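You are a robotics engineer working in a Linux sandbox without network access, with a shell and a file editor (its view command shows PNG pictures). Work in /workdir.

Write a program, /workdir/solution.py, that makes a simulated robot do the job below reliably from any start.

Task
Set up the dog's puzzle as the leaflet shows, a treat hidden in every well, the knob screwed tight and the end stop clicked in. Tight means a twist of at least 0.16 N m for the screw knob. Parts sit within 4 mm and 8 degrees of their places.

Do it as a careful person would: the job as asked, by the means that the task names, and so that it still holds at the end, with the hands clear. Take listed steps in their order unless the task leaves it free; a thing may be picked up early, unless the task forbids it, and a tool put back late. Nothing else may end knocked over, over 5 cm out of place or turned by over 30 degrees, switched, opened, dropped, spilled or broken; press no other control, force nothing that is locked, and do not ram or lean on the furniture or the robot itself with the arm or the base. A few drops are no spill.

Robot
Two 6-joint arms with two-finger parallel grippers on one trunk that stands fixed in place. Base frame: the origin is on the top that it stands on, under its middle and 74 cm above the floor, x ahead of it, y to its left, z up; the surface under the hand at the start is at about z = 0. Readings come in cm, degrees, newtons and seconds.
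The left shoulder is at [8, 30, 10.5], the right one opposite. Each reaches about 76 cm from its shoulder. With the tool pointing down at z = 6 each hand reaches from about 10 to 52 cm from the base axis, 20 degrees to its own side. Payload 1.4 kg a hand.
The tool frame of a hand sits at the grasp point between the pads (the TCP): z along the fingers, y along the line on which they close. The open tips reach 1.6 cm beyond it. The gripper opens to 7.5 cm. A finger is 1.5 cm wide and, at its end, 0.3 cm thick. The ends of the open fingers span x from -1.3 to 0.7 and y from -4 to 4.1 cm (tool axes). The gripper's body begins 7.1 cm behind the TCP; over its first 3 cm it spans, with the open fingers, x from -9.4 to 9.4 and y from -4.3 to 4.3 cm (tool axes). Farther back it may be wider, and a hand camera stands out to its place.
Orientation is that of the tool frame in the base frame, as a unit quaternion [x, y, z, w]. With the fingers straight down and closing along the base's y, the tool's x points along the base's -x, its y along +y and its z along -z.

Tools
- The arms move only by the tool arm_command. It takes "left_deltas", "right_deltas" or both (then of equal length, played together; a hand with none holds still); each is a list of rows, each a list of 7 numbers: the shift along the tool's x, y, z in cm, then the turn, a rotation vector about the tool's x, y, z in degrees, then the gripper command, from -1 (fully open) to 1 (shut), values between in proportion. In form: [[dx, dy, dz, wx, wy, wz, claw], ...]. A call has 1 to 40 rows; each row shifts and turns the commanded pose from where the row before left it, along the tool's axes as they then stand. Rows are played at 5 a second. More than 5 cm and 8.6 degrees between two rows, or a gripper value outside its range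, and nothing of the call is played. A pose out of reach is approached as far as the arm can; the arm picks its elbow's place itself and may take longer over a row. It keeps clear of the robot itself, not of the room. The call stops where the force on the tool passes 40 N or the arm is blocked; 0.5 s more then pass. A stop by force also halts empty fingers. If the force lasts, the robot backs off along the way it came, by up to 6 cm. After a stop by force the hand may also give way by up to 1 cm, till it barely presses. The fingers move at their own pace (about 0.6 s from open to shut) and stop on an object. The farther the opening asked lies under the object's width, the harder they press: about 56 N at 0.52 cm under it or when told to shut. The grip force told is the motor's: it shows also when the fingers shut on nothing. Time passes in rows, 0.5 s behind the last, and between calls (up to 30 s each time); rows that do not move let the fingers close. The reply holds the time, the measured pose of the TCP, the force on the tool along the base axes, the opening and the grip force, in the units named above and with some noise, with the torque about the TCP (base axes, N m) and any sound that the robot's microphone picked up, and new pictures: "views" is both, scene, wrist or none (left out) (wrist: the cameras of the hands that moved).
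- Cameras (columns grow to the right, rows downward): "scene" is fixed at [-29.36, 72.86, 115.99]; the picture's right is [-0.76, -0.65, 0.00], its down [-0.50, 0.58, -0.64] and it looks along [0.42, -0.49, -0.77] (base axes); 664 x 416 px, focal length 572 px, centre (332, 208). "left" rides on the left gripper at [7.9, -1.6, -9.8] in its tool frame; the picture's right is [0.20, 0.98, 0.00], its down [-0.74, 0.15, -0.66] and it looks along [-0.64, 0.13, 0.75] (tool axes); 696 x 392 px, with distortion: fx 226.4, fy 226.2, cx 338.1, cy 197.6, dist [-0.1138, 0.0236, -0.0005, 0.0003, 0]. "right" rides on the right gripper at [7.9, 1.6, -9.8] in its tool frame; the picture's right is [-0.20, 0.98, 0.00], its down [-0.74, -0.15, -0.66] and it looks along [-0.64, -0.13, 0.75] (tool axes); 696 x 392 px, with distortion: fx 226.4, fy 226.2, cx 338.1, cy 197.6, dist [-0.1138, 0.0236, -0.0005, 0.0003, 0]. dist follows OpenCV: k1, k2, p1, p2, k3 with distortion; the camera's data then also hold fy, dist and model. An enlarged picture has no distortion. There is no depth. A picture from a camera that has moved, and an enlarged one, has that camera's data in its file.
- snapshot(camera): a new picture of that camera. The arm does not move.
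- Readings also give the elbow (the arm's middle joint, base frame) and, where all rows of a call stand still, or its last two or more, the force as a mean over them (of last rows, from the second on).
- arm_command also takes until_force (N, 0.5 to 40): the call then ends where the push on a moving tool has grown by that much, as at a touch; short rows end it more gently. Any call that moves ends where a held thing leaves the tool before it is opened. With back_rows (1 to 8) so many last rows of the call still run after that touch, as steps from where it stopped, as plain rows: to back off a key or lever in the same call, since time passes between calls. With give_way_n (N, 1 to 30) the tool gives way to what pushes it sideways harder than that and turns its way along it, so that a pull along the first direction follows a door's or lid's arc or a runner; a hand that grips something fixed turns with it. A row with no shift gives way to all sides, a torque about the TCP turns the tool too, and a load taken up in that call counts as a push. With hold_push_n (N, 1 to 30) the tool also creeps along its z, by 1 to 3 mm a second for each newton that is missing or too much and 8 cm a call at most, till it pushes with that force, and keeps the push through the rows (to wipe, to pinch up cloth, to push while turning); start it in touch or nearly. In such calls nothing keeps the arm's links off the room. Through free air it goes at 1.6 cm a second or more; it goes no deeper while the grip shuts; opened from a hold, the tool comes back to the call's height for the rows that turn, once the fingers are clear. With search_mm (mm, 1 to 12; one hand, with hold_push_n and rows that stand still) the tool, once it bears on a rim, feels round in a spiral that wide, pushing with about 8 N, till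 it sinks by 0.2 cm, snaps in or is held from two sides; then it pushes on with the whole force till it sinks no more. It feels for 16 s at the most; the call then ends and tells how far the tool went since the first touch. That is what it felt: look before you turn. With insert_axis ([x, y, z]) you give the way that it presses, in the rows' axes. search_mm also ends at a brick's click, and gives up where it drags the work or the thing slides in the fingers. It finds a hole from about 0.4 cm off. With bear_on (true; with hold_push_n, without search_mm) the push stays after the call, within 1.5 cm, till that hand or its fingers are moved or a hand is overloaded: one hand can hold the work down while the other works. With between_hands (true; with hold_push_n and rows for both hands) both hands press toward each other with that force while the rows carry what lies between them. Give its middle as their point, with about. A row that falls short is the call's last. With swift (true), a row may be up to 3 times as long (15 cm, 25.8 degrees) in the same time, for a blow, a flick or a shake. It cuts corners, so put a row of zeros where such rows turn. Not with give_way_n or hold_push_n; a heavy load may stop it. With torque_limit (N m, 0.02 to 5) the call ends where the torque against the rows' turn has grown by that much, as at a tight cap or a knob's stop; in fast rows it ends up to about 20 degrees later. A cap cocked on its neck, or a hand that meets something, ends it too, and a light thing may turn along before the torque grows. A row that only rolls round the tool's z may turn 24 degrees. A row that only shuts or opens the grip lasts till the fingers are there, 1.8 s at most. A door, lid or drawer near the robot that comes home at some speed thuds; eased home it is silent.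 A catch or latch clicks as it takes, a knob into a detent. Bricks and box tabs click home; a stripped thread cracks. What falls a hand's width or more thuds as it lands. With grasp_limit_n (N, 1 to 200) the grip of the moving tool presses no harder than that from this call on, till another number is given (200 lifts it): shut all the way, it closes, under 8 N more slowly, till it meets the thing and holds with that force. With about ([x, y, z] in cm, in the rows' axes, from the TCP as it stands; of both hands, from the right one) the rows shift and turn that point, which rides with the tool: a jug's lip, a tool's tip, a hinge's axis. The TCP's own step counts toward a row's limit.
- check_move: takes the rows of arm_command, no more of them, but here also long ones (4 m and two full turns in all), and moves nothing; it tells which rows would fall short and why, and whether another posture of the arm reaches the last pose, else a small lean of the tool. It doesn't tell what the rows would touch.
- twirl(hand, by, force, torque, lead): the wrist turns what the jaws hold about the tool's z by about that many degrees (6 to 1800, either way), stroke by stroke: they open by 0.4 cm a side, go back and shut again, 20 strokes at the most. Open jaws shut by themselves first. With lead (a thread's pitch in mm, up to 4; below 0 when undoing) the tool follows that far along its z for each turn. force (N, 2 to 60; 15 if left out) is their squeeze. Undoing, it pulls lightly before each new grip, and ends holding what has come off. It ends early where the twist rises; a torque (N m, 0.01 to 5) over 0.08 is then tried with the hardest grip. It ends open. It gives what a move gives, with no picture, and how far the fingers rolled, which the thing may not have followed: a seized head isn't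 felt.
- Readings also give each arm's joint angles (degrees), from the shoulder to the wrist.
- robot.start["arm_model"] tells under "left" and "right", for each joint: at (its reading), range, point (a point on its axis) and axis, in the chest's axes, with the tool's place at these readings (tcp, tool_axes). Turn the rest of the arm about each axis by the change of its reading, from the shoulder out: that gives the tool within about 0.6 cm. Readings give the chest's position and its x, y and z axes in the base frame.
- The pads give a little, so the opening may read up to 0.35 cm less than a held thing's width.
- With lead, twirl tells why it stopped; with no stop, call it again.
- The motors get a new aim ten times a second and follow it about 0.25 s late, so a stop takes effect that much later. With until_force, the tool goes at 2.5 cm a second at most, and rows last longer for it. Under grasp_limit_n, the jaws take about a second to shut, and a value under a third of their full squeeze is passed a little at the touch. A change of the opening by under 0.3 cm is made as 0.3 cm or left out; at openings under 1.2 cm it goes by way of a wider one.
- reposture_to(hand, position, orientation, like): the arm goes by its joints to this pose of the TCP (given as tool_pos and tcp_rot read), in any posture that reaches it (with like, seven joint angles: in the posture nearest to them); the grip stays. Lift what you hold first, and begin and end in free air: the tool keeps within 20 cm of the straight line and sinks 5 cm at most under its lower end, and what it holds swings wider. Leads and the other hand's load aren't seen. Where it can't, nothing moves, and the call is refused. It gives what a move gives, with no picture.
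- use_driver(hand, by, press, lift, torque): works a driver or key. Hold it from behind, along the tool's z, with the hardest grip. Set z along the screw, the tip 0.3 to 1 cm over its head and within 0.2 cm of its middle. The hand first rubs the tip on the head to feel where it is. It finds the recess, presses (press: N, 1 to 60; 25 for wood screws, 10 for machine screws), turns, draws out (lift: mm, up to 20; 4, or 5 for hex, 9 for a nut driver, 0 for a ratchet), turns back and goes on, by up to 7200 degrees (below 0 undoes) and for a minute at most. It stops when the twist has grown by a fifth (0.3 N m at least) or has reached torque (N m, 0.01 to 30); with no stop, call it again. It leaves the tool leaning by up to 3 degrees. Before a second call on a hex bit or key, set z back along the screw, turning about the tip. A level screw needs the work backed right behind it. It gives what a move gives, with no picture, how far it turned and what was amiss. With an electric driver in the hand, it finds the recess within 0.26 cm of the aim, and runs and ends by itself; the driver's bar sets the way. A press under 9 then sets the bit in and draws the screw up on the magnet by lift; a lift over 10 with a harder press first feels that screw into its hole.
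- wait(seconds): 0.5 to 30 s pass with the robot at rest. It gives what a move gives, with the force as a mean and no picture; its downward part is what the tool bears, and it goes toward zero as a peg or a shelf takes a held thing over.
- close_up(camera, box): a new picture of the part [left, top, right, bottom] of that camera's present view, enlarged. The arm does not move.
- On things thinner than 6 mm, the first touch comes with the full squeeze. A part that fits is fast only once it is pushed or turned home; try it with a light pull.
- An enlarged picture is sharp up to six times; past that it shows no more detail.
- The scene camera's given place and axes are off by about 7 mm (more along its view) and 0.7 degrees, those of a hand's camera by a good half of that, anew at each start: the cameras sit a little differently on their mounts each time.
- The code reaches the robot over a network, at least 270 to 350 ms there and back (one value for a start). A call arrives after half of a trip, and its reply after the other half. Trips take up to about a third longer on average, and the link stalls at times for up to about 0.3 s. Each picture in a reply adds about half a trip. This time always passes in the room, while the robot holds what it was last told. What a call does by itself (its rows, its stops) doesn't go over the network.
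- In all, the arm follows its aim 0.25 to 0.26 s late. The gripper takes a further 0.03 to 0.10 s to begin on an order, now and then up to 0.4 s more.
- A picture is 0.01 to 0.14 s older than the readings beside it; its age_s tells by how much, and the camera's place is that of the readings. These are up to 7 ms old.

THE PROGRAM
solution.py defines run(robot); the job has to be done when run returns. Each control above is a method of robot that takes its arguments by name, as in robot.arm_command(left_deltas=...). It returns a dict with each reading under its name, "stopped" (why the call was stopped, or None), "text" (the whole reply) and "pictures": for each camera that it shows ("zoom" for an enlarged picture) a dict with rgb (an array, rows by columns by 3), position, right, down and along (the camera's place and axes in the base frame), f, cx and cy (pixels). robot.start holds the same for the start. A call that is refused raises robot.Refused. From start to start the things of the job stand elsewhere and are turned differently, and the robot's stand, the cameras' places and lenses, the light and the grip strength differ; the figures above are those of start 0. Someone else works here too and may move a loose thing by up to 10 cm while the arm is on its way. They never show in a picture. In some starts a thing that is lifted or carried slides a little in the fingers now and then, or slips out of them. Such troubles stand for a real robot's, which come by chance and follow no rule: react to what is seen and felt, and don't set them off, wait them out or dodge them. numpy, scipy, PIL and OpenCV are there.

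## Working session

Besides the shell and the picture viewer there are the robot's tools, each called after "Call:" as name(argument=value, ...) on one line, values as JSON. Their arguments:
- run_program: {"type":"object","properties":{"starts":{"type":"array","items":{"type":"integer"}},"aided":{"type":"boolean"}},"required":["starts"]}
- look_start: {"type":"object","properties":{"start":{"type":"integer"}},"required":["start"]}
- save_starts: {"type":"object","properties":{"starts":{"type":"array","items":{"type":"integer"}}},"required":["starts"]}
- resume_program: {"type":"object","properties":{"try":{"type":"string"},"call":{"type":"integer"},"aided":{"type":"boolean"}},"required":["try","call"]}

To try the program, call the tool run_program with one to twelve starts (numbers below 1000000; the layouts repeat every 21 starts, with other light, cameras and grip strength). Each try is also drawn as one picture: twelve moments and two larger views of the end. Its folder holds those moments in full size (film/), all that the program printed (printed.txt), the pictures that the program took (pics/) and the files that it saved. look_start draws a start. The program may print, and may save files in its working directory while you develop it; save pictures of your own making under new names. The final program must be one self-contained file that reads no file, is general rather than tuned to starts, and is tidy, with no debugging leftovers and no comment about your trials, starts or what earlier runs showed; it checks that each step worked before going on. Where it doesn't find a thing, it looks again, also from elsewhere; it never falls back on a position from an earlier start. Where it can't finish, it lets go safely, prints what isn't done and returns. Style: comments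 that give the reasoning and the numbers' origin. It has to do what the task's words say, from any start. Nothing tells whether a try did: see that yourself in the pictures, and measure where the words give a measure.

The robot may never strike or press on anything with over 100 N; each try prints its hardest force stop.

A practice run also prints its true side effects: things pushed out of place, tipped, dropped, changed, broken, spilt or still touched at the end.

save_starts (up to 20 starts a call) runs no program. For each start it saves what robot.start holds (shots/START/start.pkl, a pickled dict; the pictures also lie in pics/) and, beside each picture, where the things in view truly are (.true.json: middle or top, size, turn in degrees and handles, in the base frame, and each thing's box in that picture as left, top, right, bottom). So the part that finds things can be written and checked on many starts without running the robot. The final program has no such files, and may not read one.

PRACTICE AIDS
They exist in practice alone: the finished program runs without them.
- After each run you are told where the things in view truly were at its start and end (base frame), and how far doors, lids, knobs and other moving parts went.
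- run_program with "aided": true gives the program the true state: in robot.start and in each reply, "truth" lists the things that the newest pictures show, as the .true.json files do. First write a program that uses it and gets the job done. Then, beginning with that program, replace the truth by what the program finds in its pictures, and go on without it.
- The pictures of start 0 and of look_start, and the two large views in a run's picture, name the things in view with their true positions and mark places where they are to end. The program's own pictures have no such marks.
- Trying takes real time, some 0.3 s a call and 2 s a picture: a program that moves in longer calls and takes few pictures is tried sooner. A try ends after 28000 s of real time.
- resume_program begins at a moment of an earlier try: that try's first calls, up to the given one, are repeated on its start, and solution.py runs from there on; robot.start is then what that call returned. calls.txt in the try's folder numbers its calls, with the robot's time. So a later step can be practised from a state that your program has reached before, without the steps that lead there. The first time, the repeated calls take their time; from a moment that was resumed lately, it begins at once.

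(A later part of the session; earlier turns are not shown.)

```bash
cd /workdir && cat src/c_vision.py
```

```text
# ---------------------------------------------------------------------------
# Seeing: colours, outlines, and fitting a shape's pose to a picture's edges.
# ---------------------------------------------------------------------------

# Each colour as log(R/G), log(B/G) and log(G), all relative to the table top,
# which takes out a camera's gain and cast; then how far it scatters along its
# hue's ray, across it and in brightness.
COLOURS = {
    'table': (0.00, 0.00, -0.05, 0.07, 0.07, 0.30),
    'white': (0.16, -0.13, 0.30, 0.07, 0.06, 0.20),
    'black': (0.10, -0.07, -1.30, 0.12, 0.10, 0.35),
    'wood': (0.32, -0.39, 0.00, 0.10, 0.06, 0.45),
    'shade': (0.43, -0.53, -0.75, 0.08, 0.06, 0.35),
    'treat': (0.60, -0.68, -0.45, 0.11, 0.06, 0.40),
    'orange': (0.78, -1.07, -0.35, 0.20, 0.08, 0.45),
    'yellow': (0.36, -1.20, 0.00, 0.28, 0.08, 0.45),
    'red': (1.08, -0.18, -0.85, 0.22, 0.09, 0.50),
    'green': (-0.55, -0.55, -0.30, 0.18, 0.08, 0.45),
    'teal': (-0.68, -0.11, -0.20, 0.20, 0.07, 0.45),
    'blue': (-0.41, 0.43, -0.60, 0.13, 0.08, 0.45),
    'purple': (0.44, 0.57, -0.90, 0.16, 0.09, 0.50),
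}


class View:
    """A picture with its camera. `told` is the camera's pose as the robot gives it, `pose` the
    best estimate; `blocked` are the pieces (camera frame) of the hand that stand in the way."""

    def __init__(self, picture, white=None):
        self.rgb = picture['rgb'].astype(np.float32)
        self.size = np.array(self.rgb.shape[1::-1])
        self.focal = np.array([picture['f'], picture.get('fy', picture['f'])])
        self.centre = np.array([picture['cx'], picture['cy']]) - 0.5
        self.dist = np.array(picture.get('dist', np.zeros(5)), float)
        axes = np.array([picture['right'], picture['down'], picture['along']], float).T
        self.told = pose(Rotation.from_matrix(axes).as_matrix(), picture['position'])
        self.pose = self.told
        self.white = white
        self.zoom = self.focal[0] / 226
        self.arm = None
        self.blocked = []
        self.sunk = None   # tells which points (base frame) the board hides

    def pixels(self, P):
        """Pixels of points in the camera's frame; far outside for points behind it."""
        z = np.maximum(P[..., 2], 1e-3)
        x, y = np.clip(P[..., 0] / z, -9, 9), np.clip(P[..., 1] / z, -9, 9)
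        k1, k2, p1, p2, _ = self.dist
        r = x * x + y * y
        gain = 1 + r * (k1 + r * k2)
        xy = np.stack([x * gain + 2 * p1 * x * y + p2 * (r + 2 * x * x),
                       y * gain + 2 * p2 * x * y + p1 * (r + 2 * y * y)], -1)
        return xy * self.focal + self.centre

    def project(self, P):
        return self.pixels(apply(inv(self.pose), P))

    def rays(self, uv):
        """Directions in the camera's frame, with z = 1."""
        uv = np.asarray(uv, float)
        ray = np.concatenate([(uv - self.centre) / self.focal, np.ones(uv.shape[:-1] + (1,))], -1)
        for _ in range(25 if self.dist.any() else 0):
            ray[..., :2] += 0.8 * (uv - self.pixels(ray)) / self.focal
        return ray

    def at_height(self, uv, z):
        d = self.rays(uv) @ self.pose[:3, :3].T
        return self.pose[:3, 3] + d * ((z - self.pose[2, 3]) / np.minimum(d[..., 2:], -1e-3))

    def shows(self, uv, margin=3):
        return ((uv >= margin) & (uv <= self.size - 1 - margin)).all(-1)

    @staticmethod
    def read(image, uv):
        uv = uv.astype(np.float32)
        flat = uv.reshape(-1, uv.shape[-2], 2)
        out = cv2.remap(image, flat, None, cv2.INTER_LINEAR, borderMode=cv2.BORDER_REPLICATE)
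        return out.reshape(uv.shape[:-1] + image.shape[2:])

    def table_colour(self):
        """The bluish half of the brighter pixels where the table should be."""
        x, y = np.meshgrid(np.arange(0, 55.0), np.arange(-60, 60.0))
        uv = self.project(np.c_[x.ravel(), y.ravel(), np.zeros(x.size)])
        uv = uv[self.shows(uv)].astype(int)
        rgb = self.rgb[uv[:, 1], uv[:, 0]] + 4
        rgb = rgb[rgb[:, 1] > np.percentile(rgb[:, 1], 30)]
        blueness = rgb[:, 2] / rgb[:, 0]
        return np.median(rgb[blueness >= np.percentile(blueness, 55)], 0)

    @cached_property
    def hues(self):
        """The three planes in which COLOURS are given."""
        white = self.table_colour() if self.white is None else self.white
        log = np.log((cv2.GaussianBlur(self.rgb, (0, 0), 0.7) + 4) / white.astype(np.float32))
        return np.dstack([log[..., 0] - log[..., 1], log[..., 2] - log[..., 1], log[..., 1]])

    @cached_property
    def maps(self):
        """How well each pixel goes with each colour (0 to 1); 'dark' is falling log brightness."""
        a, b, g = np.moveaxis(self.hues, -1, 0)
        scores = []
        for ca, cb, cg, along, across, bright in COLOURS.values():
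            ua, ub = map(float, unit(np.array([ca + 1e-6, cb])))
            d = ((((a - ca) * ua + (b - cb) * ub) / along) ** 2
                 + (((a - ca) * ub - (b - cb) * ua) / across) ** 2 + ((g - cg) / bright) ** 2)
            scores.append((1 + d / 8) ** -4)
        total = sum(scores) + 1e-5
        maps = {name: score / total for name, score in zip(COLOURS, scores)}
        maps['wood'] += maps.pop('shade')
        maps['bright'] = 1.5 * g + 0.5 * (a + b)
        maps['dark'] = -maps['bright']
        return maps

    @cached_property
    def free(self):
        """The pixels that the hand leaves free, worked out for every third one."""
        grid = np.stack(np.meshgrid(*(np.arange(1.0, n, 3) for n in self.size)), -1)
        hidden = covered(self.rays(grid.reshape(-1, 2)), self.blocked, 0.015).reshape(grid.shape[:2])
        return cv2.resize(hidden.astype(np.uint8), tuple(self.size), interpolation=cv2.INTER_NEAREST) == 0

    def sees(self, P, margin=3):
        """Which of these points (base frame) are in the picture and not behind the hand."""
        uv = self.project(P)
        u, v = np.moveaxis(np.clip(uv, 0, self.size - 1).astype(int), -1, 0)
        return self.shows(uv, margin) & self.free[v, u]


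def flat(P):
    return P[:, :2] / np.maximum(P[:, 2:], 0.05)


def hull(P):
    """Indices of the corners that outline a convex piece (camera frame), anticlockwise."""
    return cv2.convexHull(flat(P).astype(np.float32), returnPoints=False).ravel()


def covered(points, pieces, margin=0.0):
    """Which points appear within the outline of one of the pieces (all in the camera's frame)."""
    xy, out = flat(points), np.zeros(len(points), bool)
    for piece in pieces:
        if piece[:, 2].max() < 0.5:
            continue
        corners = flat(piece)[hull(piece)]
        if len(corners) > 2:
            along = unit(np.roll(corners, -1, 0) - corners)
            normal = np.c_[along[:, 1], -along[:, 0]]
            out |= ((xy @ normal.T - (corners * normal).sum(1)).max(1) < margin)
    return out


class Edges:
    """Samples on a shape's edges: each has a point, a direction along the edge, one that
    leads out of its colour, and that colour's name. A wall mirrors the ground and may lose its
    colour, so at the edges of a wall any step in the picture counts."""

    def __init__(self, point=(), along=(), out=(), colour=(), wall=False):
        self.point, self.along, self.out = (np.reshape(a, (-1, 3)) for a in (point, along, out))
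        self.colour = np.broadcast_to(np.asarray(colour, 'U8'), len(self.point))
        self.wall = np.broadcast_to(wall, len(self.point))

    def __add__(self, other):
        return Edges(*(np.concatenate([a, b]) for a, b in zip(vars(self).values(), vars(other).values())))

    def __getitem__(self, keep):
        return Edges(*(a[keep] for a in vars(self).values()))

    def __len__(self):
        return len(self.point)


def circle_edges(radius, z, centre, colour, n=40):
    out = ring(1.0, 0.0, n=n)
    return Edges(ring(radius, z, centre, n), np.cross([0, 0, 1.0], out), out, colour)


def line_edges(a, b, out, colour, step=0.6):
    a, b = np.array(a, float), np.array(b, float)
    n = max(int(norm(b - a) / step), 1)
    points = a + (b - a) * ((np.arange(n) + 0.5) / n)[:, None]
    return Edges(points, np.tile(unit(b - a), (n, 1)), np.tile(out, (n, 1)), colour)


def outline(pieces, T, colour, step=0.2):
    """The silhouette of a solid made of convex pieces, with T its pose in the camera's frame."""
    seen = [apply(T, piece) for piece in pieces]
    eye = inv(T)[:3, 3]
    edges = Edges()
    for i, piece in enumerate(pieces):
        corners = piece[hull(seen[i])]
        sides = np.roll(corners, -1, 0) - corners
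        ends = np.cumsum(norm(sides))
        s = np.arange(step / 2, ends[-1], step)
        k = np.searchsorted(ends, s)
        along = unit(sides[k])
        points = corners[k] + sides[k] - along * (ends[k] - s)[:, None]
        found = Edges(points, along, unit(np.cross(along, points - eye)), colour)
        edges = edges + found[~covered(apply(T, points), seen[:i] + seen[i + 1:], 0.002)]
    return edges


def edge_pixels(view, edges, T):
    """Where the samples fall in the picture, and the edges' outward normals there."""
    uv = view.pixels(apply(T, edges.point))
    along = unit(view.pixels(apply(T, edges.point + 0.01 * edges.along)) - uv)
    normal = np.c_[along[:, 1], -along[:, 0]]
    out = view.pixels(apply(T, edges.point + 0.01 * edges.out)) - uv
    return uv, normal * np.where((out * normal).sum(1) < 0, -1, 1)[:, None]


def find_edges(view, edges, uv, normal, reach):
    """How far along each normal the edge really lies (pixels), and whether there is one.

    The colour map says which edge it is; the peak of the plain RGB gradient beside it says
    where, since a threshold on blurred colours would lie off the true edge."""
    t = np.arange(-reach - 4, reach + 4.1, 0.5)
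    line = uv[:, None] + normal[:, None] * t[None, :, None]
    side = np.c_[normal[:, 1], -normal[:, 0]][:, None]
    rgb = sum(view.read(view.rgb, line + k * side) for k in (-1, 0, 1)) / 3
    slope, drop = np.zeros((2, *line.shape[:2]))
    slope[:, 2:-2] = norm(rgb[:, 4:] - rgb[:, :-4] + rgb[:, 3:-1] - rgb[:, 1:-3])
    for name in np.unique(edges.colour):
        member = view.read(view.maps[name], line[edges.colour == name])
        drop[edges.colour == name, 6:-6] = np.minimum(member[:, :-12] - member[:, 12:], 1)
    drop[edges.wall] = 0.7 + 0.3 * drop[edges.wall]
    peak = (slope >= np.roll(slope, 1, 1)) & (slope > np.roll(slope, -1, 1))
    peak &= (drop > 0.25) & (slope > 8) & (np.abs(t) <= reach)
    score = peak * drop * np.sqrt(slope) * np.exp(-0.7 * (t / reach) ** 2)
    k, rows = np.clip(score.argmax(1), 1, len(t) - 2), np.arange(len(uv))
    a, b, c = slope[rows, k - 1], slope[rows, k], slope[rows, k + 1]
    offset = t[k] + 0.25 * (a - c) / np.minimum(a - 2 * b + c, -1e-6)
    good = score[rows, k] > 0
    return np.where(good, offset, 0.0), good


def pixel_jacobian(view, points, normal, T):
    """How the samples move along their normals with a small step of the shape."""
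    P = apply(T, points)
    uv = view.pixels(P)
    g = np.stack([((view.pixels(P + 1e-3 * T[:3, i]) - uv) * normal).sum(1) for i in range(3)], 1) * 1e3
    return np.c_[g, np.radians(np.cross(points, g))]


@dataclass
class Fit:
    """A shape's pose in the camera's frame."""

    T: np.ndarray
    information: np.ndarray = None  # what the picture alone knows of it, in the shape's frame
    count: int = 0                  # edge samples that the picture bears out
    share: float = 0.0              # their share of
    expected: int = 0               # those that should show


def coarse_pose(view, edges_of, T, prior):
    """Search the prior's range for the pose whose edges part the colours best: ever narrower
    rounds of random poses, each drawn round the best of the round before."""
    rng = np.random.default_rng(0)
    mean, cov, precision = np.zeros(6), prior * 1.5, np.linalg.inv(prior)
    for width, count in ((5, 2500), (4, 800), (3, 500), (2, 400)):
        at = T @ from_step(mean)
        edges = edges_of(at)
        edges = edges[view.shows(view.pixels(apply(at, edges.point)), -20)]
        edges = edges[rng.permutation(len(edges))[:200]]
        if len(edges) < 8:
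            break
        normal = edge_pixels(view, edges, at)[1] * width * view.zoom ** 0.5
        steps = rng.multivariate_normal(mean, cov, count)
        R = Rotation.from_rotvec(steps[:, 3:], degrees=True).as_matrix()
        uv = view.pixels(apply(T, edges.point @ R.transpose(0, 2, 1) + steps[:, None, :3]))
        def step_in(image, k):
            return view.read(image, uv[:, k] - normal[k]) - view.read(image, uv[:, k] + normal[k])

        drop = np.zeros(uv.shape[:2], np.float32)
        for name in np.unique(edges.colour):
            drop[:, edges.colour == name] = step_in(view.maps[name], edges.colour == name)
        if edges.wall.any():
            drop[:, edges.wall] = 0.8 * np.tanh(norm(step_in(view.rgb, edges.wall)) / 30)
        score = (np.clip(drop, -0.5, 1) * view.shows(uv, 0)).mean(1)
        score -= 0.002 * ((steps @ precision) * steps).sum(1)
        best = steps[np.argsort(-score)[:20]]
        mean = best[0]
        cov = 0.5 * np.cov(best.T) + 0.03 * cov
    return T @ from_step(mean)


def fit_pose(view, edges_of, T0, prior, T=None, reaches=(8, 5, 3, 2)):
    """Robust least squares on the edges, held to T0 by the covariance `prior`."""
    T = T0 if T is None else T
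    precision = np.linalg.inv(prior)
    fit = Fit(T)
    for reach in reaches:
        edges = edges_of(T)
        edges = edges[view.shows(view.pixels(apply(T, edges.point)), 5)]
        if len(edges) < 8:
            return Fit(T)
        uv, normal = edge_pixels(view, edges, T)
        offset, good = find_edges(view, edges, uv, normal, reach)
        target = uv + normal * offset[:, None]
        # Neighbouring samples share their errors, so together they count as 40 of 0.5 px.
        worth = min(1.0, 40 / len(edges)) / 0.5 ** 2
        for _ in range(4):
            miss = ((target - view.pixels(apply(T, edges.point))) * normal).sum(1)
            weight = worth * good / (1 + (miss / (0.3 * reach)) ** 2) ** 2
            J = pixel_jacobian(view, edges.point, normal, T)
            information = J.T @ (J * weight[:, None])
            pull = J.T @ (weight * miss) - precision @ to_step(inv(T0) @ T)
            T = T @ from_step(np.linalg.solve(information + precision, pull))
        near = good & (np.abs(miss) < view.zoom ** 0.5)
        fit = Fit(T, information, int(near.sum()), float(near.mean()), len(edges))
    return fit


def part_edges(view, part, T, gap=None):
    """The edges of a part that the hand doesn't hide; `gap` is the opening that holds it."""
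    # The table is black, too, in deep shade; it is still brighter than a black part.
    edges = outline(part.pieces, T, 'dark' if part.colour == 'black' else part.colour, part.radius / 16)
    eye = inv(T)[:3, 3]
    if part.face and eye[2] > part.height:
        # The walls under its main face that are turned to the camera have an upper edge too.
        faces = [piece[np.isclose(piece[:, 2], part.face)] for piece in part.pieces
                 if np.isclose(piece[:, 2].max(), part.face)]
        taller = [apply(T, piece) for piece in part.pieces if piece[:, 2].max() > part.face + 0.01]
        crease = outline(faces, T, part.colour, part.radius / 16)
        edges += crease[(crease.out[:, 2] < 0) & ~covered(apply(T, crease.point), taller, 0.01)]
        edges.wall = (edges.point[:, 2] < part.face + 0.01) & (edges.out[:, 2] < 0.02)
        # The two edges of a wall that shows less than 6 pixels high can't be told apart.
        high = -edges.out[:, 2] * min(part.face, 1.0) * view.focal[0] / norm(eye)
        edges = edges[~(edges.wall & (high > 1.5) & (high < 6))]
        edges.wall = edges.wall | (part is SPACER)   # it is steel, and mirrors on all sides
    for radius, z, centre in part.holes if eye[2] > part.height else ():
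        # Over a hole's near rim one sees what lies beneath, under its far rim its darker wall.
        rim = circle_edges(radius, z, centre, part.colour, int(20 * radius) + 12)
        rim.out = -rim.out
        through = (((eye - rim.point) * rim.out).sum(1) < 0) & (radius > z)
        rim.colour = np.where(through, part.colour, 'bright')
        taller = [apply(T, piece) for piece in part.pieces if piece[:, 2].max() > z]
        edges = edges + rim[~covered(apply(T, rim.point), taller, 0.01)]
    P = apply(T, edges.point)
    hidden = covered(P, view.blocked, 0.008)
    if gap is not None and part.colour != 'black':
        # What is held shows in front of a finger where the ray passes between the two.
        camera, held = view.mount[:3, 3], apply(view.mount, P)
        at_front = np.clip((camera[0] - FINGER_FRONT) / (camera[0] - held[:, 0]), 0, 1)
        passing = camera[1] + (held[:, 1] - camera[1]) * at_front
        hidden &= np.maximum(np.abs(passing), np.abs(held[:, 1])) > gap / 2 - 0.1
    if view.sunk:
        hidden |= view.sunk(apply(view.pose, P))
    return edges[~hidden]


def sketch(view, part, T, window):
    """A part's silhouette in a window of the picture."""
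    rows, columns = window
    mask = np.zeros((rows.stop - rows.start, columns.stop - columns.start), np.uint8)
    shapes = [(piece, 1) for piece in part.pieces]
    shapes += [(ring(0.85 * radius, z, centre, 16), 0) for radius, z, centre in part.holes if radius > z]
    for corners, value in shapes:
        uv = np.clip(view.pixels(apply(T, corners)) - [columns.start, rows.start], -2000, 2000)
        cv2.fillConvexPoly(mask, cv2.convexHull((uv * 8).astype(np.int32)), value, shift=3)
    return mask > 0


def window_round(view, uv, pad):
    low = np.clip(uv.min(0) - pad, 0, view.size - 1).astype(int)
    high = np.clip(uv.max(0) + pad, low + 1, view.size).astype(int)
    return slice(low[1], high[1]), slice(low[0], high[0])


def filled(view, part, P):
    """How much of a part's silhouette at the pose P has its colour; None if too little shows."""
    if view.sees(apply(P, part.corners)).mean() < 0.6:
        return None
    window = window_round(view, view.project(apply(P, part.corners)), 2)
    drawn = sketch(view, part, inv(view.pose) @ P, window) & view.free[window]
    return view.maps[part.colour][window][drawn].mean() if drawn.any() else None


def grown(view, core, window):
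    """Blur mixes a thing's rim into other colours. This is its blob out to where the mix is even,
    and the band round it."""
    rgb = view.rgb[window]
    near, far = (cv2.dilate(core.astype(np.uint8), np.ones((n, n), np.uint8)) > 0 for n in (5, 11))
    inner, outer = (cv2.GaussianBlur(rgb * m, (0, 0), 2.5) / (cv2.GaussianBlur(m, (0, 0), 2.5)[..., None] + 1e-6)
                    for m in (core[..., None].astype(np.float32), (~near)[..., None].astype(np.float32)))
    free = view.free[window]
    return (core | near & (norm(rgb - inner) < norm(rgb - outer))) & free, far & ~near & free


def match_blob(view, part, blob, window, P):
    """Shift a part over the table till its silhouette lies on a blob; its pose and the overlap."""
    corner = np.array([window[1].start, window[0].start])
    middle = apply(P, part.corners.mean(0))[2]
    want = view.at_height(np.argwhere(blob).mean(0)[::-1] + corner, middle)
    for last in (False, False, True):
        whole = sketch(view, part, inv(view.pose) @ P, window)
        drawn = whole & view.free[window]
        if not drawn.any():
            return P, 0.0
        if not last:
            P = shift(*want - view.at_height(np.argwhere(drawn).mean(0)[::-1] + corner, middle)) @ P
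    showing = view.sees(apply(P, part.corners), 0).mean()
    return P, (drawn & blob).sum() / (drawn | blob).sum() * min(1.0, 0.3 + showing)


def measure(view, part, P, prior, gap=None):
    """Fit a part that lies near the pose P (base frame)."""
    edges_of = partial(part_edges, view, part, gap=gap)
    T = inv(view.pose) @ P
    # A wide search can mistake one rim for another, so narrow ones have their say first.
    fit = Fit(T)
    for width in (0, 0.1, 0.35, 1.0):
        start = coarse_pose(view, edges_of, T, prior * width ** 2) if width else T
        fit = max(fit, fit_pose(view, edges_of, T, prior, start, (6, 4, 3, 2)), key=lambda f: f.count * f.share)
        if width and fit.share > 0.88:
            break
    if fit.count:
        # Its distance is judged by its size, which is known to about 1 %.
        eye = inv(fit.T)[:3, 3]
        doubt = spread(0.01, 0.01, 0.01, 1, 1, 0.3)
        doubt[:3, :3] += np.outer(eye, eye) * 0.01 ** 2
        fit.information = np.linalg.solve(np.eye(6) + fit.information @ doubt, fit.information)
    return fit


def blend(view, fit, P, prior):
    """The likeliest pose given a fit and the belief (P, prior), and how far the two disagree,
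    as a squared Mahalanobis distance."""
    miss = to_step(inv(P) @ view.pose @ fit.T)
    pull = np.linalg.solve(np.eye(6) + fit.information @ prior, fit.information @ miss)
    return P @ from_step(prior @ pull), miss @ pull
```

```bash
cd /workdir && cat src/d_arm.py
```

```text
# ---------------------------------------------------------------------------
# The arms: their kinematics, where they truly are, and how to move them.
# ---------------------------------------------------------------------------

class Linkage:
    """Closed-form kinematics from robot.start['arm_model']. The joints are, alike for both arms:
    swing about z, shoulder, elbow and wrist pitch, wrist yaw, and roll."""

    def __init__(self, start, name):
        model = start['arm_model'][name]
        self.sign = -1 if name == 'left' else 1
        points = np.array(model['point']) + start['chest position']
        q = self.from_readings(model['at'])
        self.base = np.r_[points[0, :2], points[1, 2]]
        local = (points - self.base) @ rz(q[0])
        self.stem = local[1, 0]
        self.upper, self.fore = norm(local[3] - local[1]), norm(local[4] - local[3])
        self.bend = bearing((local[4] - local[3])[::-2]) - q[1] - q[2]
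        self.wrist = (local[5] - local[4]) @ ry(q[1:4].sum())[:, 2]
        self.tip = np.zeros(3)
        self.tip = apply(inv(self.tool(q)), np.array(model['tcp']) + start['chest position'])
        ends = np.array([self.from_readings(end) for end in np.array(model['range']).T])
        self.low, self.high = ends.min(0), ends.max(0)

    def from_readings(self, j):
        return np.array([self.sign * j[0], j[1], j[3], j[4], self.sign * (j[5] - 90), self.sign * j[6]])

    def chain(self, q):
        """The joints' places and axes, and the tool's pose."""
        R = rz(q[0])
        shoulder = self.base + R[:, 0] * self.stem
        elbow = shoulder + R @ ry(q[1])[:, 2] * self.upper
        wrist = elbow + R @ ry(q[1] + q[2] + self.bend)[:, 2] * self.fore
        pitched = R @ ry(q[1] + q[2] + q[3])
        hub = wrist + pitched[:, 2] * self.wrist
        hand = pitched @ rx(q[4]) @ rz(q[5])
        return (np.array([self.base, shoulder, elbow, wrist, hub, hub]),
                np.array([R[:, 2], R[:, 1], R[:, 1], R[:, 1], pitched[:, 0], hand[:, 2]]),
                pose(hand, hub + hand @ self.tip))

    def tool(self, q):
        return self.chain(q)[2]

    def joints(self, T):
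        """The elbow-up posture for a tool pose, whatever the joints' limits; None if too far."""
        hub = T[:3, 3] - T[:3, :3] @ self.tip - self.base
        swing = bearing(hub)
        R = rz(swing).T @ T[:3, :3]
        pitch = np.degrees(np.arctan2(R[0, 2], R[2, 2])) % 360
        v = rz(swing).T @ hub - ry(pitch)[:, 2] * self.wrist - [self.stem, 0, 0]
        c = (v @ v - self.upper ** 2 - self.fore ** 2) / (2 * self.upper * self.fore)
        if abs(c) > 1:
            return None
        fold = np.arccos(c)
        shoulder = bearing(v[::-2]) - bearing([self.upper + self.fore * c, self.fore * np.sin(fold)])
        elbow = np.degrees(fold) - self.bend
        return np.array([swing, shoulder, elbow, pitch - shoulder - elbow,
                         np.degrees(np.arcsin(-R[1, 2])), bearing(R[1, 1::-1])])

    def weight_torques(self, q):
        """N m about each joint, from rough masses (kg) of the links and the hand."""
        places, axes, T = self.chain(q)
        centres = np.array([places[1:3].mean(0), places[2:4].mean(0), places[3:5].mean(0),
                            apply(T, [-3.5, 0, -10])])
        masses = np.array([1.5, 1.0, 0.5, 1.0]) * (np.arange(4) >= np.array([0, 0, 1, 2, 3, 3])[:, None])
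        lever = masses @ centres - masses.sum(1)[:, None] * places
        return 0.098 * (lever[:, 0] * axes[:, 1] - lever[:, 1] * axes[:, 0])


class Calibration:
    """A Kalman filter over the board's place and each arm's reading errors.

    An arm's true pose is its read one with: an offset at each joint, flex under the arm's weight,
    backlash against the last motion, a base that stands a little off, and a local rest that fades
    as the arm moves on. The camera's mount error comes on top. Every view of the board measures
    their sum, and every view of the fingers the mount."""

    OFFSET, FLEX, LASH, BASE, LOCAL, MOUNT = (slice(6 * i, 6 * i + 6) for i in range(6))
    MEAN = np.array([[0, .4, 0, 0, 0, 0], [0, .04, .07, .5, .6, .6], [-.15, -.04, 0, -.02, -.02, -.05],
                     [0] * 6, [0] * 6, [0] * 6]).ravel()
    SIGMA = np.array([[.6, .7, .7, 2, 2, 2], [1e-3, .03, .05, .3, .5, .6], [.04] * 6,
                      [.7, .7, .4, .6, .9, .3], [.03, .03, .03, .07, .07, .07], [.35] * 3 + [.4] * 3]).ravel()

    def __init__(self):
        self.x = np.r_[np.zeros(3), self.MEAN, self.MEAN]
        self.P = spread(1, 1, 1, *self.SIGMA, *self.SIGMA)

    @staticmethod
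    def span(arm):
        first = 3 if arm.name == 'left' else 39
        return slice(first, first + 36)

    @property
    def board(self):
        return pose(rz(self.x[2]), [*self.x[:2], 0])

    def reset_board(self, x, y, yaw, sigma):
        self.x[:3] = x, y, yaw
        self.P[:3] = self.P[:, :3] = 0
        self.P[:3, :3] = spread(sigma, sigma, 1.5 * sigma)

    def fade(self, arm, travel):
        k = np.arange(len(self.x))[self.span(arm)][self.LOCAL]
        keep = np.exp(-travel / 25)
        self.x[k] *= keep
        self.P[k] *= keep
        self.P[:, k] *= keep
        self.P[k, k] += (1 - keep ** 2) * self.SIGMA[self.LOCAL] ** 2

    def chain(self, arm, q, sense):
        x, link = self.x[self.span(arm)], arm.link
        places, axes, T = link.chain(q + x[self.OFFSET] + x[self.FLEX] * link.weight_torques(q)
                                     + x[self.LASH] * sense)
        stand = shift(*link.base) @ from_step(x[self.BASE]) @ shift(*-link.base)
        return apply(stand, places), axes @ stand[:3, :3].T, stand @ T @ from_step(x[self.LOCAL])

    def mount(self, arm):
        return arm.mount @ from_step(self.x[self.span(arm)][self.MOUNT])

    def camera(self, arm, q, sense):
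        """The camera's true pose, and its step (in its own frame) for a step of each unknown."""
        places, axes, T = self.chain(arm, q, sense)
        C = T @ self.mount(arm)
        back = adjoint(inv(C))
        turns = back @ np.r_[np.radians(np.cross(places, axes)).T, axes.T]
        H = np.zeros((6, len(self.x)))
        H[:, self.span(arm)] = np.c_[turns, turns * arm.link.weight_torques(q), turns * sense,
                                     back @ adjoint(shift(*arm.link.base)), back @ adjoint(T), np.eye(6)]
        return C, H

    def board_seen(self, arm, q, sense):
        """The board's pose in the camera's frame, and its steps likewise."""
        C, H = self.camera(arm, q, sense)
        H = -adjoint(inv(self.board) @ C) @ H
        H[:2, :2], H[5, 2] = rz(-self.x[2])[:2, :2], 1
        return inv(C) @ self.board, H

    def fingers_seen(self, arm):
        """The tool's pose in the camera's frame, and its steps likewise."""
        H = np.zeros((6, len(self.x)))
        H[:, self.span(arm)][:, self.MOUNT] = -adjoint(self.mount(arm))
        return inv(self.mount(arm)), H

    def surprise(self, predict, fit):
        """The squared Mahalanobis distance of a fit from what was expected."""
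        T, H = predict()
        miss = to_step(inv(T) @ fit.T)
        return miss @ np.linalg.solve(np.eye(6) + fit.information @ H @ self.P @ H.T, fit.information @ miss)

    def update(self, predict, fit):
        """Take in a fit of what `predict` gives; iterated, as the first errors are degrees."""
        x0 = self.x.copy()
        for _ in range(3):
            T, H = predict()
            gain = self.P @ H.T @ np.linalg.solve(np.eye(6) + fit.information @ H @ self.P @ H.T,
                                                  fit.information)
            self.x = x0 + gain @ (to_step(inv(T) @ fit.T) + H @ (self.x - x0))
        self.P = self.P - gain @ H @ self.P
        self.P = (self.P + self.P.T) / 2


def upright(position, yaw, lean=0.0, toward=None):
    """A tool pose with the fingers down and the camera looking toward the bearing `yaw`;
    `lean` tips the fingers toward the bearing `toward`."""
    toward = yaw if toward is None else toward
    return pose(rz(toward) @ ry(-lean) @ rz(yaw - toward) @ ry(180), position)


class Arm:
    """One arm. `q` is its posture as read and `aim` the posture that it is commanded to."""

    OPEN = 7.5
    # Friction leaves each joint short of its command by about this much (degrees).
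    FRICTION = np.array([0.12, 0.48, 0.42, 0.32, 0.26, 0.24])
    # Beyond that, each gives a degree to this much torque (N m); both are from the arm's readings.
    STIFFNESS = np.array([1.4, 1.4, 1.4, 0.17, 0.17, 0.13])

    def __init__(self, robot, name, calibration):
        self.robot, self.name, self.calibration = robot, name, calibration
        self.link = Linkage(robot.start, name)
        self.q = self.link.joints(self.read_pose(robot.start))
        self.aim, self.doubt = self.q.copy(), 0.5
        self.sense = np.zeros(6)
        self.claw, self.gap = -1.0, self.OPEN
        self.held, self.heard = None, ''
        self.reply = robot.start
        self.lens = View(robot.start['pictures'][name])
        self.lens.white = self.lens.table_colour()
        self.mounts = []
        self.take(robot.start)

    def read_pose(self, reply):
        return pose(Rotation.from_quat(reply[self.name + '_tcp_rot']).as_matrix(), reply[self.name + '_tool_pos'])

    def take(self, reply):
        """Note a reply's readings."""
        read = self.read_pose(reply)
        q = self.link.joints(read)
        if q is None:
            q = self.link.from_readings(reply[self.name + '_joint angles'])
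        moved = q - self.q
        # The gears' play is taken up within about 0.3 degrees.
        self.sense = np.clip(self.sense + np.sign(moved) * np.maximum(np.abs(moved) - 0.05, 0) / 0.15, -1, 1)
        self.calibration.fade(self, np.abs(moved).max())
        self.q, self.reply, self.gap = q, reply, reply[self.name + '_finger_gap']
        self.heard += str(reply.get('heard') or '')
        if self.name in (reply.get('pictures') or {}) and len(self.mounts) < 12:
            self.mounts.append(inv(read) @ View(reply['pictures'][self.name]).told)
            self.mount = self.mounts[0] @ from_step(np.mean([to_step(inv(self.mounts[0]) @ M)
                                                             for M in self.mounts], 0))
        return moved

    def tool(self, q=None):
        """Where the tool truly is, now or at the readings q."""
        return self.calibration.chain(self, self.q if q is None else q, self.sense)[2]

    def solve(self, T, margin=2.0):
        """The readings at which the tool truly has the pose T; None beyond the joints' limits."""
        want = q = self.link.joints(T)
        for _ in range(2):
            if q is None or (q < self.link.low - 6).any() or (q > self.link.high + 6).any():
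                return None
            got = self.link.joints(self.tool(q))
            q = None if got is None else q + want - got
        if q is None or (q < self.link.low + margin).any() or (q > self.link.high - margin).any():
            return None
        return q

    def command(self, rows, **options):
        reply = self.robot.arm_command(**{self.name + '_deltas': rows}, **options)
        return reply, self.take(reply)

    def still(self, count=1):
        return [[0.0] * 6 + [self.claw]] * count

    def lose_aim(self):
        """After a stop the robot takes the measured pose for its command."""
        self.aim, self.doubt = self.q.copy(), 1.0

    def follow(self, postures, rest=1, free=True, **options):
        """One row for each posture. Each joint is led by its friction, so that it arrives.
        Returns why the arm stopped, or None."""
        aims, last = [self.aim], self.q
        for q in postures:
            step, aim = q - last, aims[-1]
            led = q + self.FRICTION * np.sign(step)
            # A joint that need not move keeps its command, short of what would drag it off.
            kept = np.clip(aim + step, q - 1.3 * self.FRICTION, q + 1.3 * self.FRICTION)
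            led = np.where(np.abs(step) > 0.04, led, kept)
            led = np.clip(led, self.link.low + 0.3, self.link.high - 0.3)
            delta = to_step(inv(self.link.tool(aim)) @ self.link.tool(led))
            parts = int(max(norm(delta[:3]) / 4.7, norm(delta[3:]) / 8.2)) + 1
            aims += [aim + (led - aim) * (k + 1) / parts for k in range(parts)]
            last = q
        poses = [self.link.tool(aim) for aim in aims]
        rows = [[*map(float, to_step(inv(a) @ b)), self.claw] for a, b in zip(poses, poses[1:])] + self.still(rest)
        views, before = options.pop('views', None), self.q
        for first in range(0, len(rows), 40):
            extra = {'views': views} if views and first + 40 >= len(rows) else {}
            reply, _ = self.command(rows[first:first + 40], **options, **extra)
            short = next((text for key, text in reply.items() if 'out of reach' in key), None)
            if reply['stopped'] or (short and free):
                self.lose_aim()
            elif short:
                # The call has ended at the row that fell short, and what it pressed stays pressed.
                row = first + int(re.findall(r'\d+', short + ' 1')[0])
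                self.aim, self.doubt = aims[min(row, len(aims)) - 1], 1.0
            if reply['stopped'] or short:
                return reply['stopped'] or short
        self.aim = aim = aims[-1]
        if len(postures) > 1:
            ending = postures[-1] - postures[max(len(postures) - 3, 0)]
            self.sense = np.where(np.abs(ending) > 0.5, np.sign(ending), self.sense)
        if free:
            # Where a joint was driven, it rests one friction short of the true command.
            driven = np.abs(aim - last) > 0.9 * self.FRICTION
            driven &= np.abs(last - before) > 0.04
            self.aim = aim + driven * self.doubt * (self.q - last)
            self.doubt = max(0.6 * self.doubt, 0.6)
        return None

    def bearing_down(self, q, force):
        """The command that makes the pads press straight down from the posture q. The wrist is so soft
        that a deeper aim would tilt the tool, so each joint is led by just its share of the torque."""
        places, axes, T = self.link.chain(q)
        torques = (axes * np.cross((apply(T, PADS) - places) / 100, [0, 0, -force])).sum(1)
        return q + torques / self.STIFFNESS

    def press(self, q, force):
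        return self.follow(between(self.aim, self.bearing_down(q, force), 0.7), rest=3, free=False)

    @property
    def twist(self):
        """The torque (N m) against a clockwise turn of the upright tool; 0.08 of it can be friction."""
        return self.reply[self.name + '_torque'][2]

    def line(self, T, step=2.0):
        """Postures along the straight way to the true pose T; None if it leaves the arm's reach."""
        start = self.tool()
        delta = to_step(inv(start) @ T)
        n = int(max(norm(delta[:3]) / step, norm(delta[3:]) / 5)) + 1
        postures = [self.solve(start @ from_step(delta * (k + 1) / n), 0.8) for k in range(n)]
        return None if any(q is None for q in postures) else postures

    def grip(self, gap, force=None):
        self.claw = self.claw_for(gap)
        for _ in range(3):
            if not self.command(self.still(2), **({'grasp_limit_n': force} if force else {}))[0]['stopped']:
                break
            self.lose_aim()   # a stop halts the fingers too

    def claw_for(self, gap):
        return float(np.clip(1 - 2 * gap / self.OPEN, -1, 1))

    def view(self, picture=None):
        """A picture of the hand's camera; a new one if none is given."""
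        picture = picture or self.robot.snapshot(camera=self.name)['pictures'][self.name]
        view = View(picture, self.lens.white)
        view.arm, view.sense, view.gap = self, self.sense, self.gap
        view.q = self.link.joints(view.told @ inv(self.mount))
        return self.locate(view)

    def locate(self, view):
        """Give a view the camera's true pose, as well as it is known by now."""
        view.mount = self.calibration.mount(self)
        view.pose = self.calibration.camera(self, view.q, view.sense)[0]
        view.blocked = [apply(inv(view.mount), piece) for piece in fingers(view.gap) + hand_body(view.gap)]
        return view

    def close_up(self, points, pad=12):
        """An enlarged picture of these points; past six times it would show no more."""
        uv = self.lens.pixels(apply(inv(self.tool() @ self.calibration.mount(self)), points))
        size = self.lens.size
        half = size / 2 * np.clip(((np.ptp(uv, axis=0) + 2 * pad) / size).max(), 1 / 6, 0.9)
        middle = np.clip((uv.min(0) + uv.max(0)) / 2, half, size - 1 - half)
        box = [int(round(v)) for v in (*middle - half, *middle + half)]
        return self.view(self.robot.close_up(camera=self.name, box=box)['pictures']['zoom'])

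    def find_fingers(self, view):
        """Learn how the camera sits on its mount from the outline of the fingers."""
        def edges_of(T):
            edges = outline(fingers(view.gap), T, 'dark', 0.1)
            return edges[edges.point[:, 2] > -4]

        T, H = self.calibration.fingers_seen(self)
        prior = H @ self.calibration.P @ H.T + spread(*[0.03] * 6)
        fit = fit_pose(view, edges_of, T, prior, coarse_pose(view, edges_of, T, prior))
        if fit.share > 0.6:
            # The wedge is only modelled to about 0.03 cm and 0.4 degrees.
            doubt = spread(0.03, 0.02, 0.03, 0.4, 0.4, 0.4)
            fit.information = np.linalg.solve(np.eye(6) + fit.information @ doubt, fit.information)
            self.calibration.update(lambda: self.calibration.fingers_seen(self), fit)
        return fit.share > 0.6

    def outline(self, gap):
        return hand_skin(round(gap, 1), round(self.mount[1, 3], 1))

    def skin(self, q, gap):
        """Points on the fingers, on the rest of the hand, and on the wrist and forearm."""
        places, axes, T = self.calibration.chain(self, q, self.sense)
        tips, body = self.outline(gap)
        # The wrist's yaw motor sticks out 10.5 cm ahead; it and the forearm are 7 cm thick.
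        spine = np.array(between(places[4] + 9 * axes[4], places[4], 2) + between(places[3], places[2], 3))
        links = (spine[:, None] + 3.5 * np.array([axes[3], -axes[3], [0, 0, -1]])).reshape(-1, 3)
        nose = places[4] + 10.5 * axes[4] + 3.5 * np.array([axes[3], -axes[3], T[:3, 2]])
        return apply(T, tips), apply(T, body), np.vstack([links, nose])


@cache
def hand_skin(gap, camera_y):
    def lines(corners, step):
        return [p for a, b in itertools.combinations(corners, 2) for p in [a] + between(a, b, step)]

    def thinned(points, step):
        points = np.array(points)
        return points[np.unique(np.round(points / step), axis=0, return_index=True)[1]]

    tips = [p for piece in fingers(gap) for p in lines(piece, 0.4)]
    # The camera is a 2.4 cm cube on a stalk that comes from the wrist.
    camera = np.array([8.6, camera_y, -10.7])
    body = [p for piece in hand_body(gap) for p in lines(piece, 1.0)]
    body += lines(camera + block(*[(-1.5, 1.5)] * 3), 1.0) + between(camera, np.array([-1.0, 0, -15]), 1.0)
    return np.vstack([thinned(tips, 0.5), *fingers(gap)]), thinned(body, 1.4)
```

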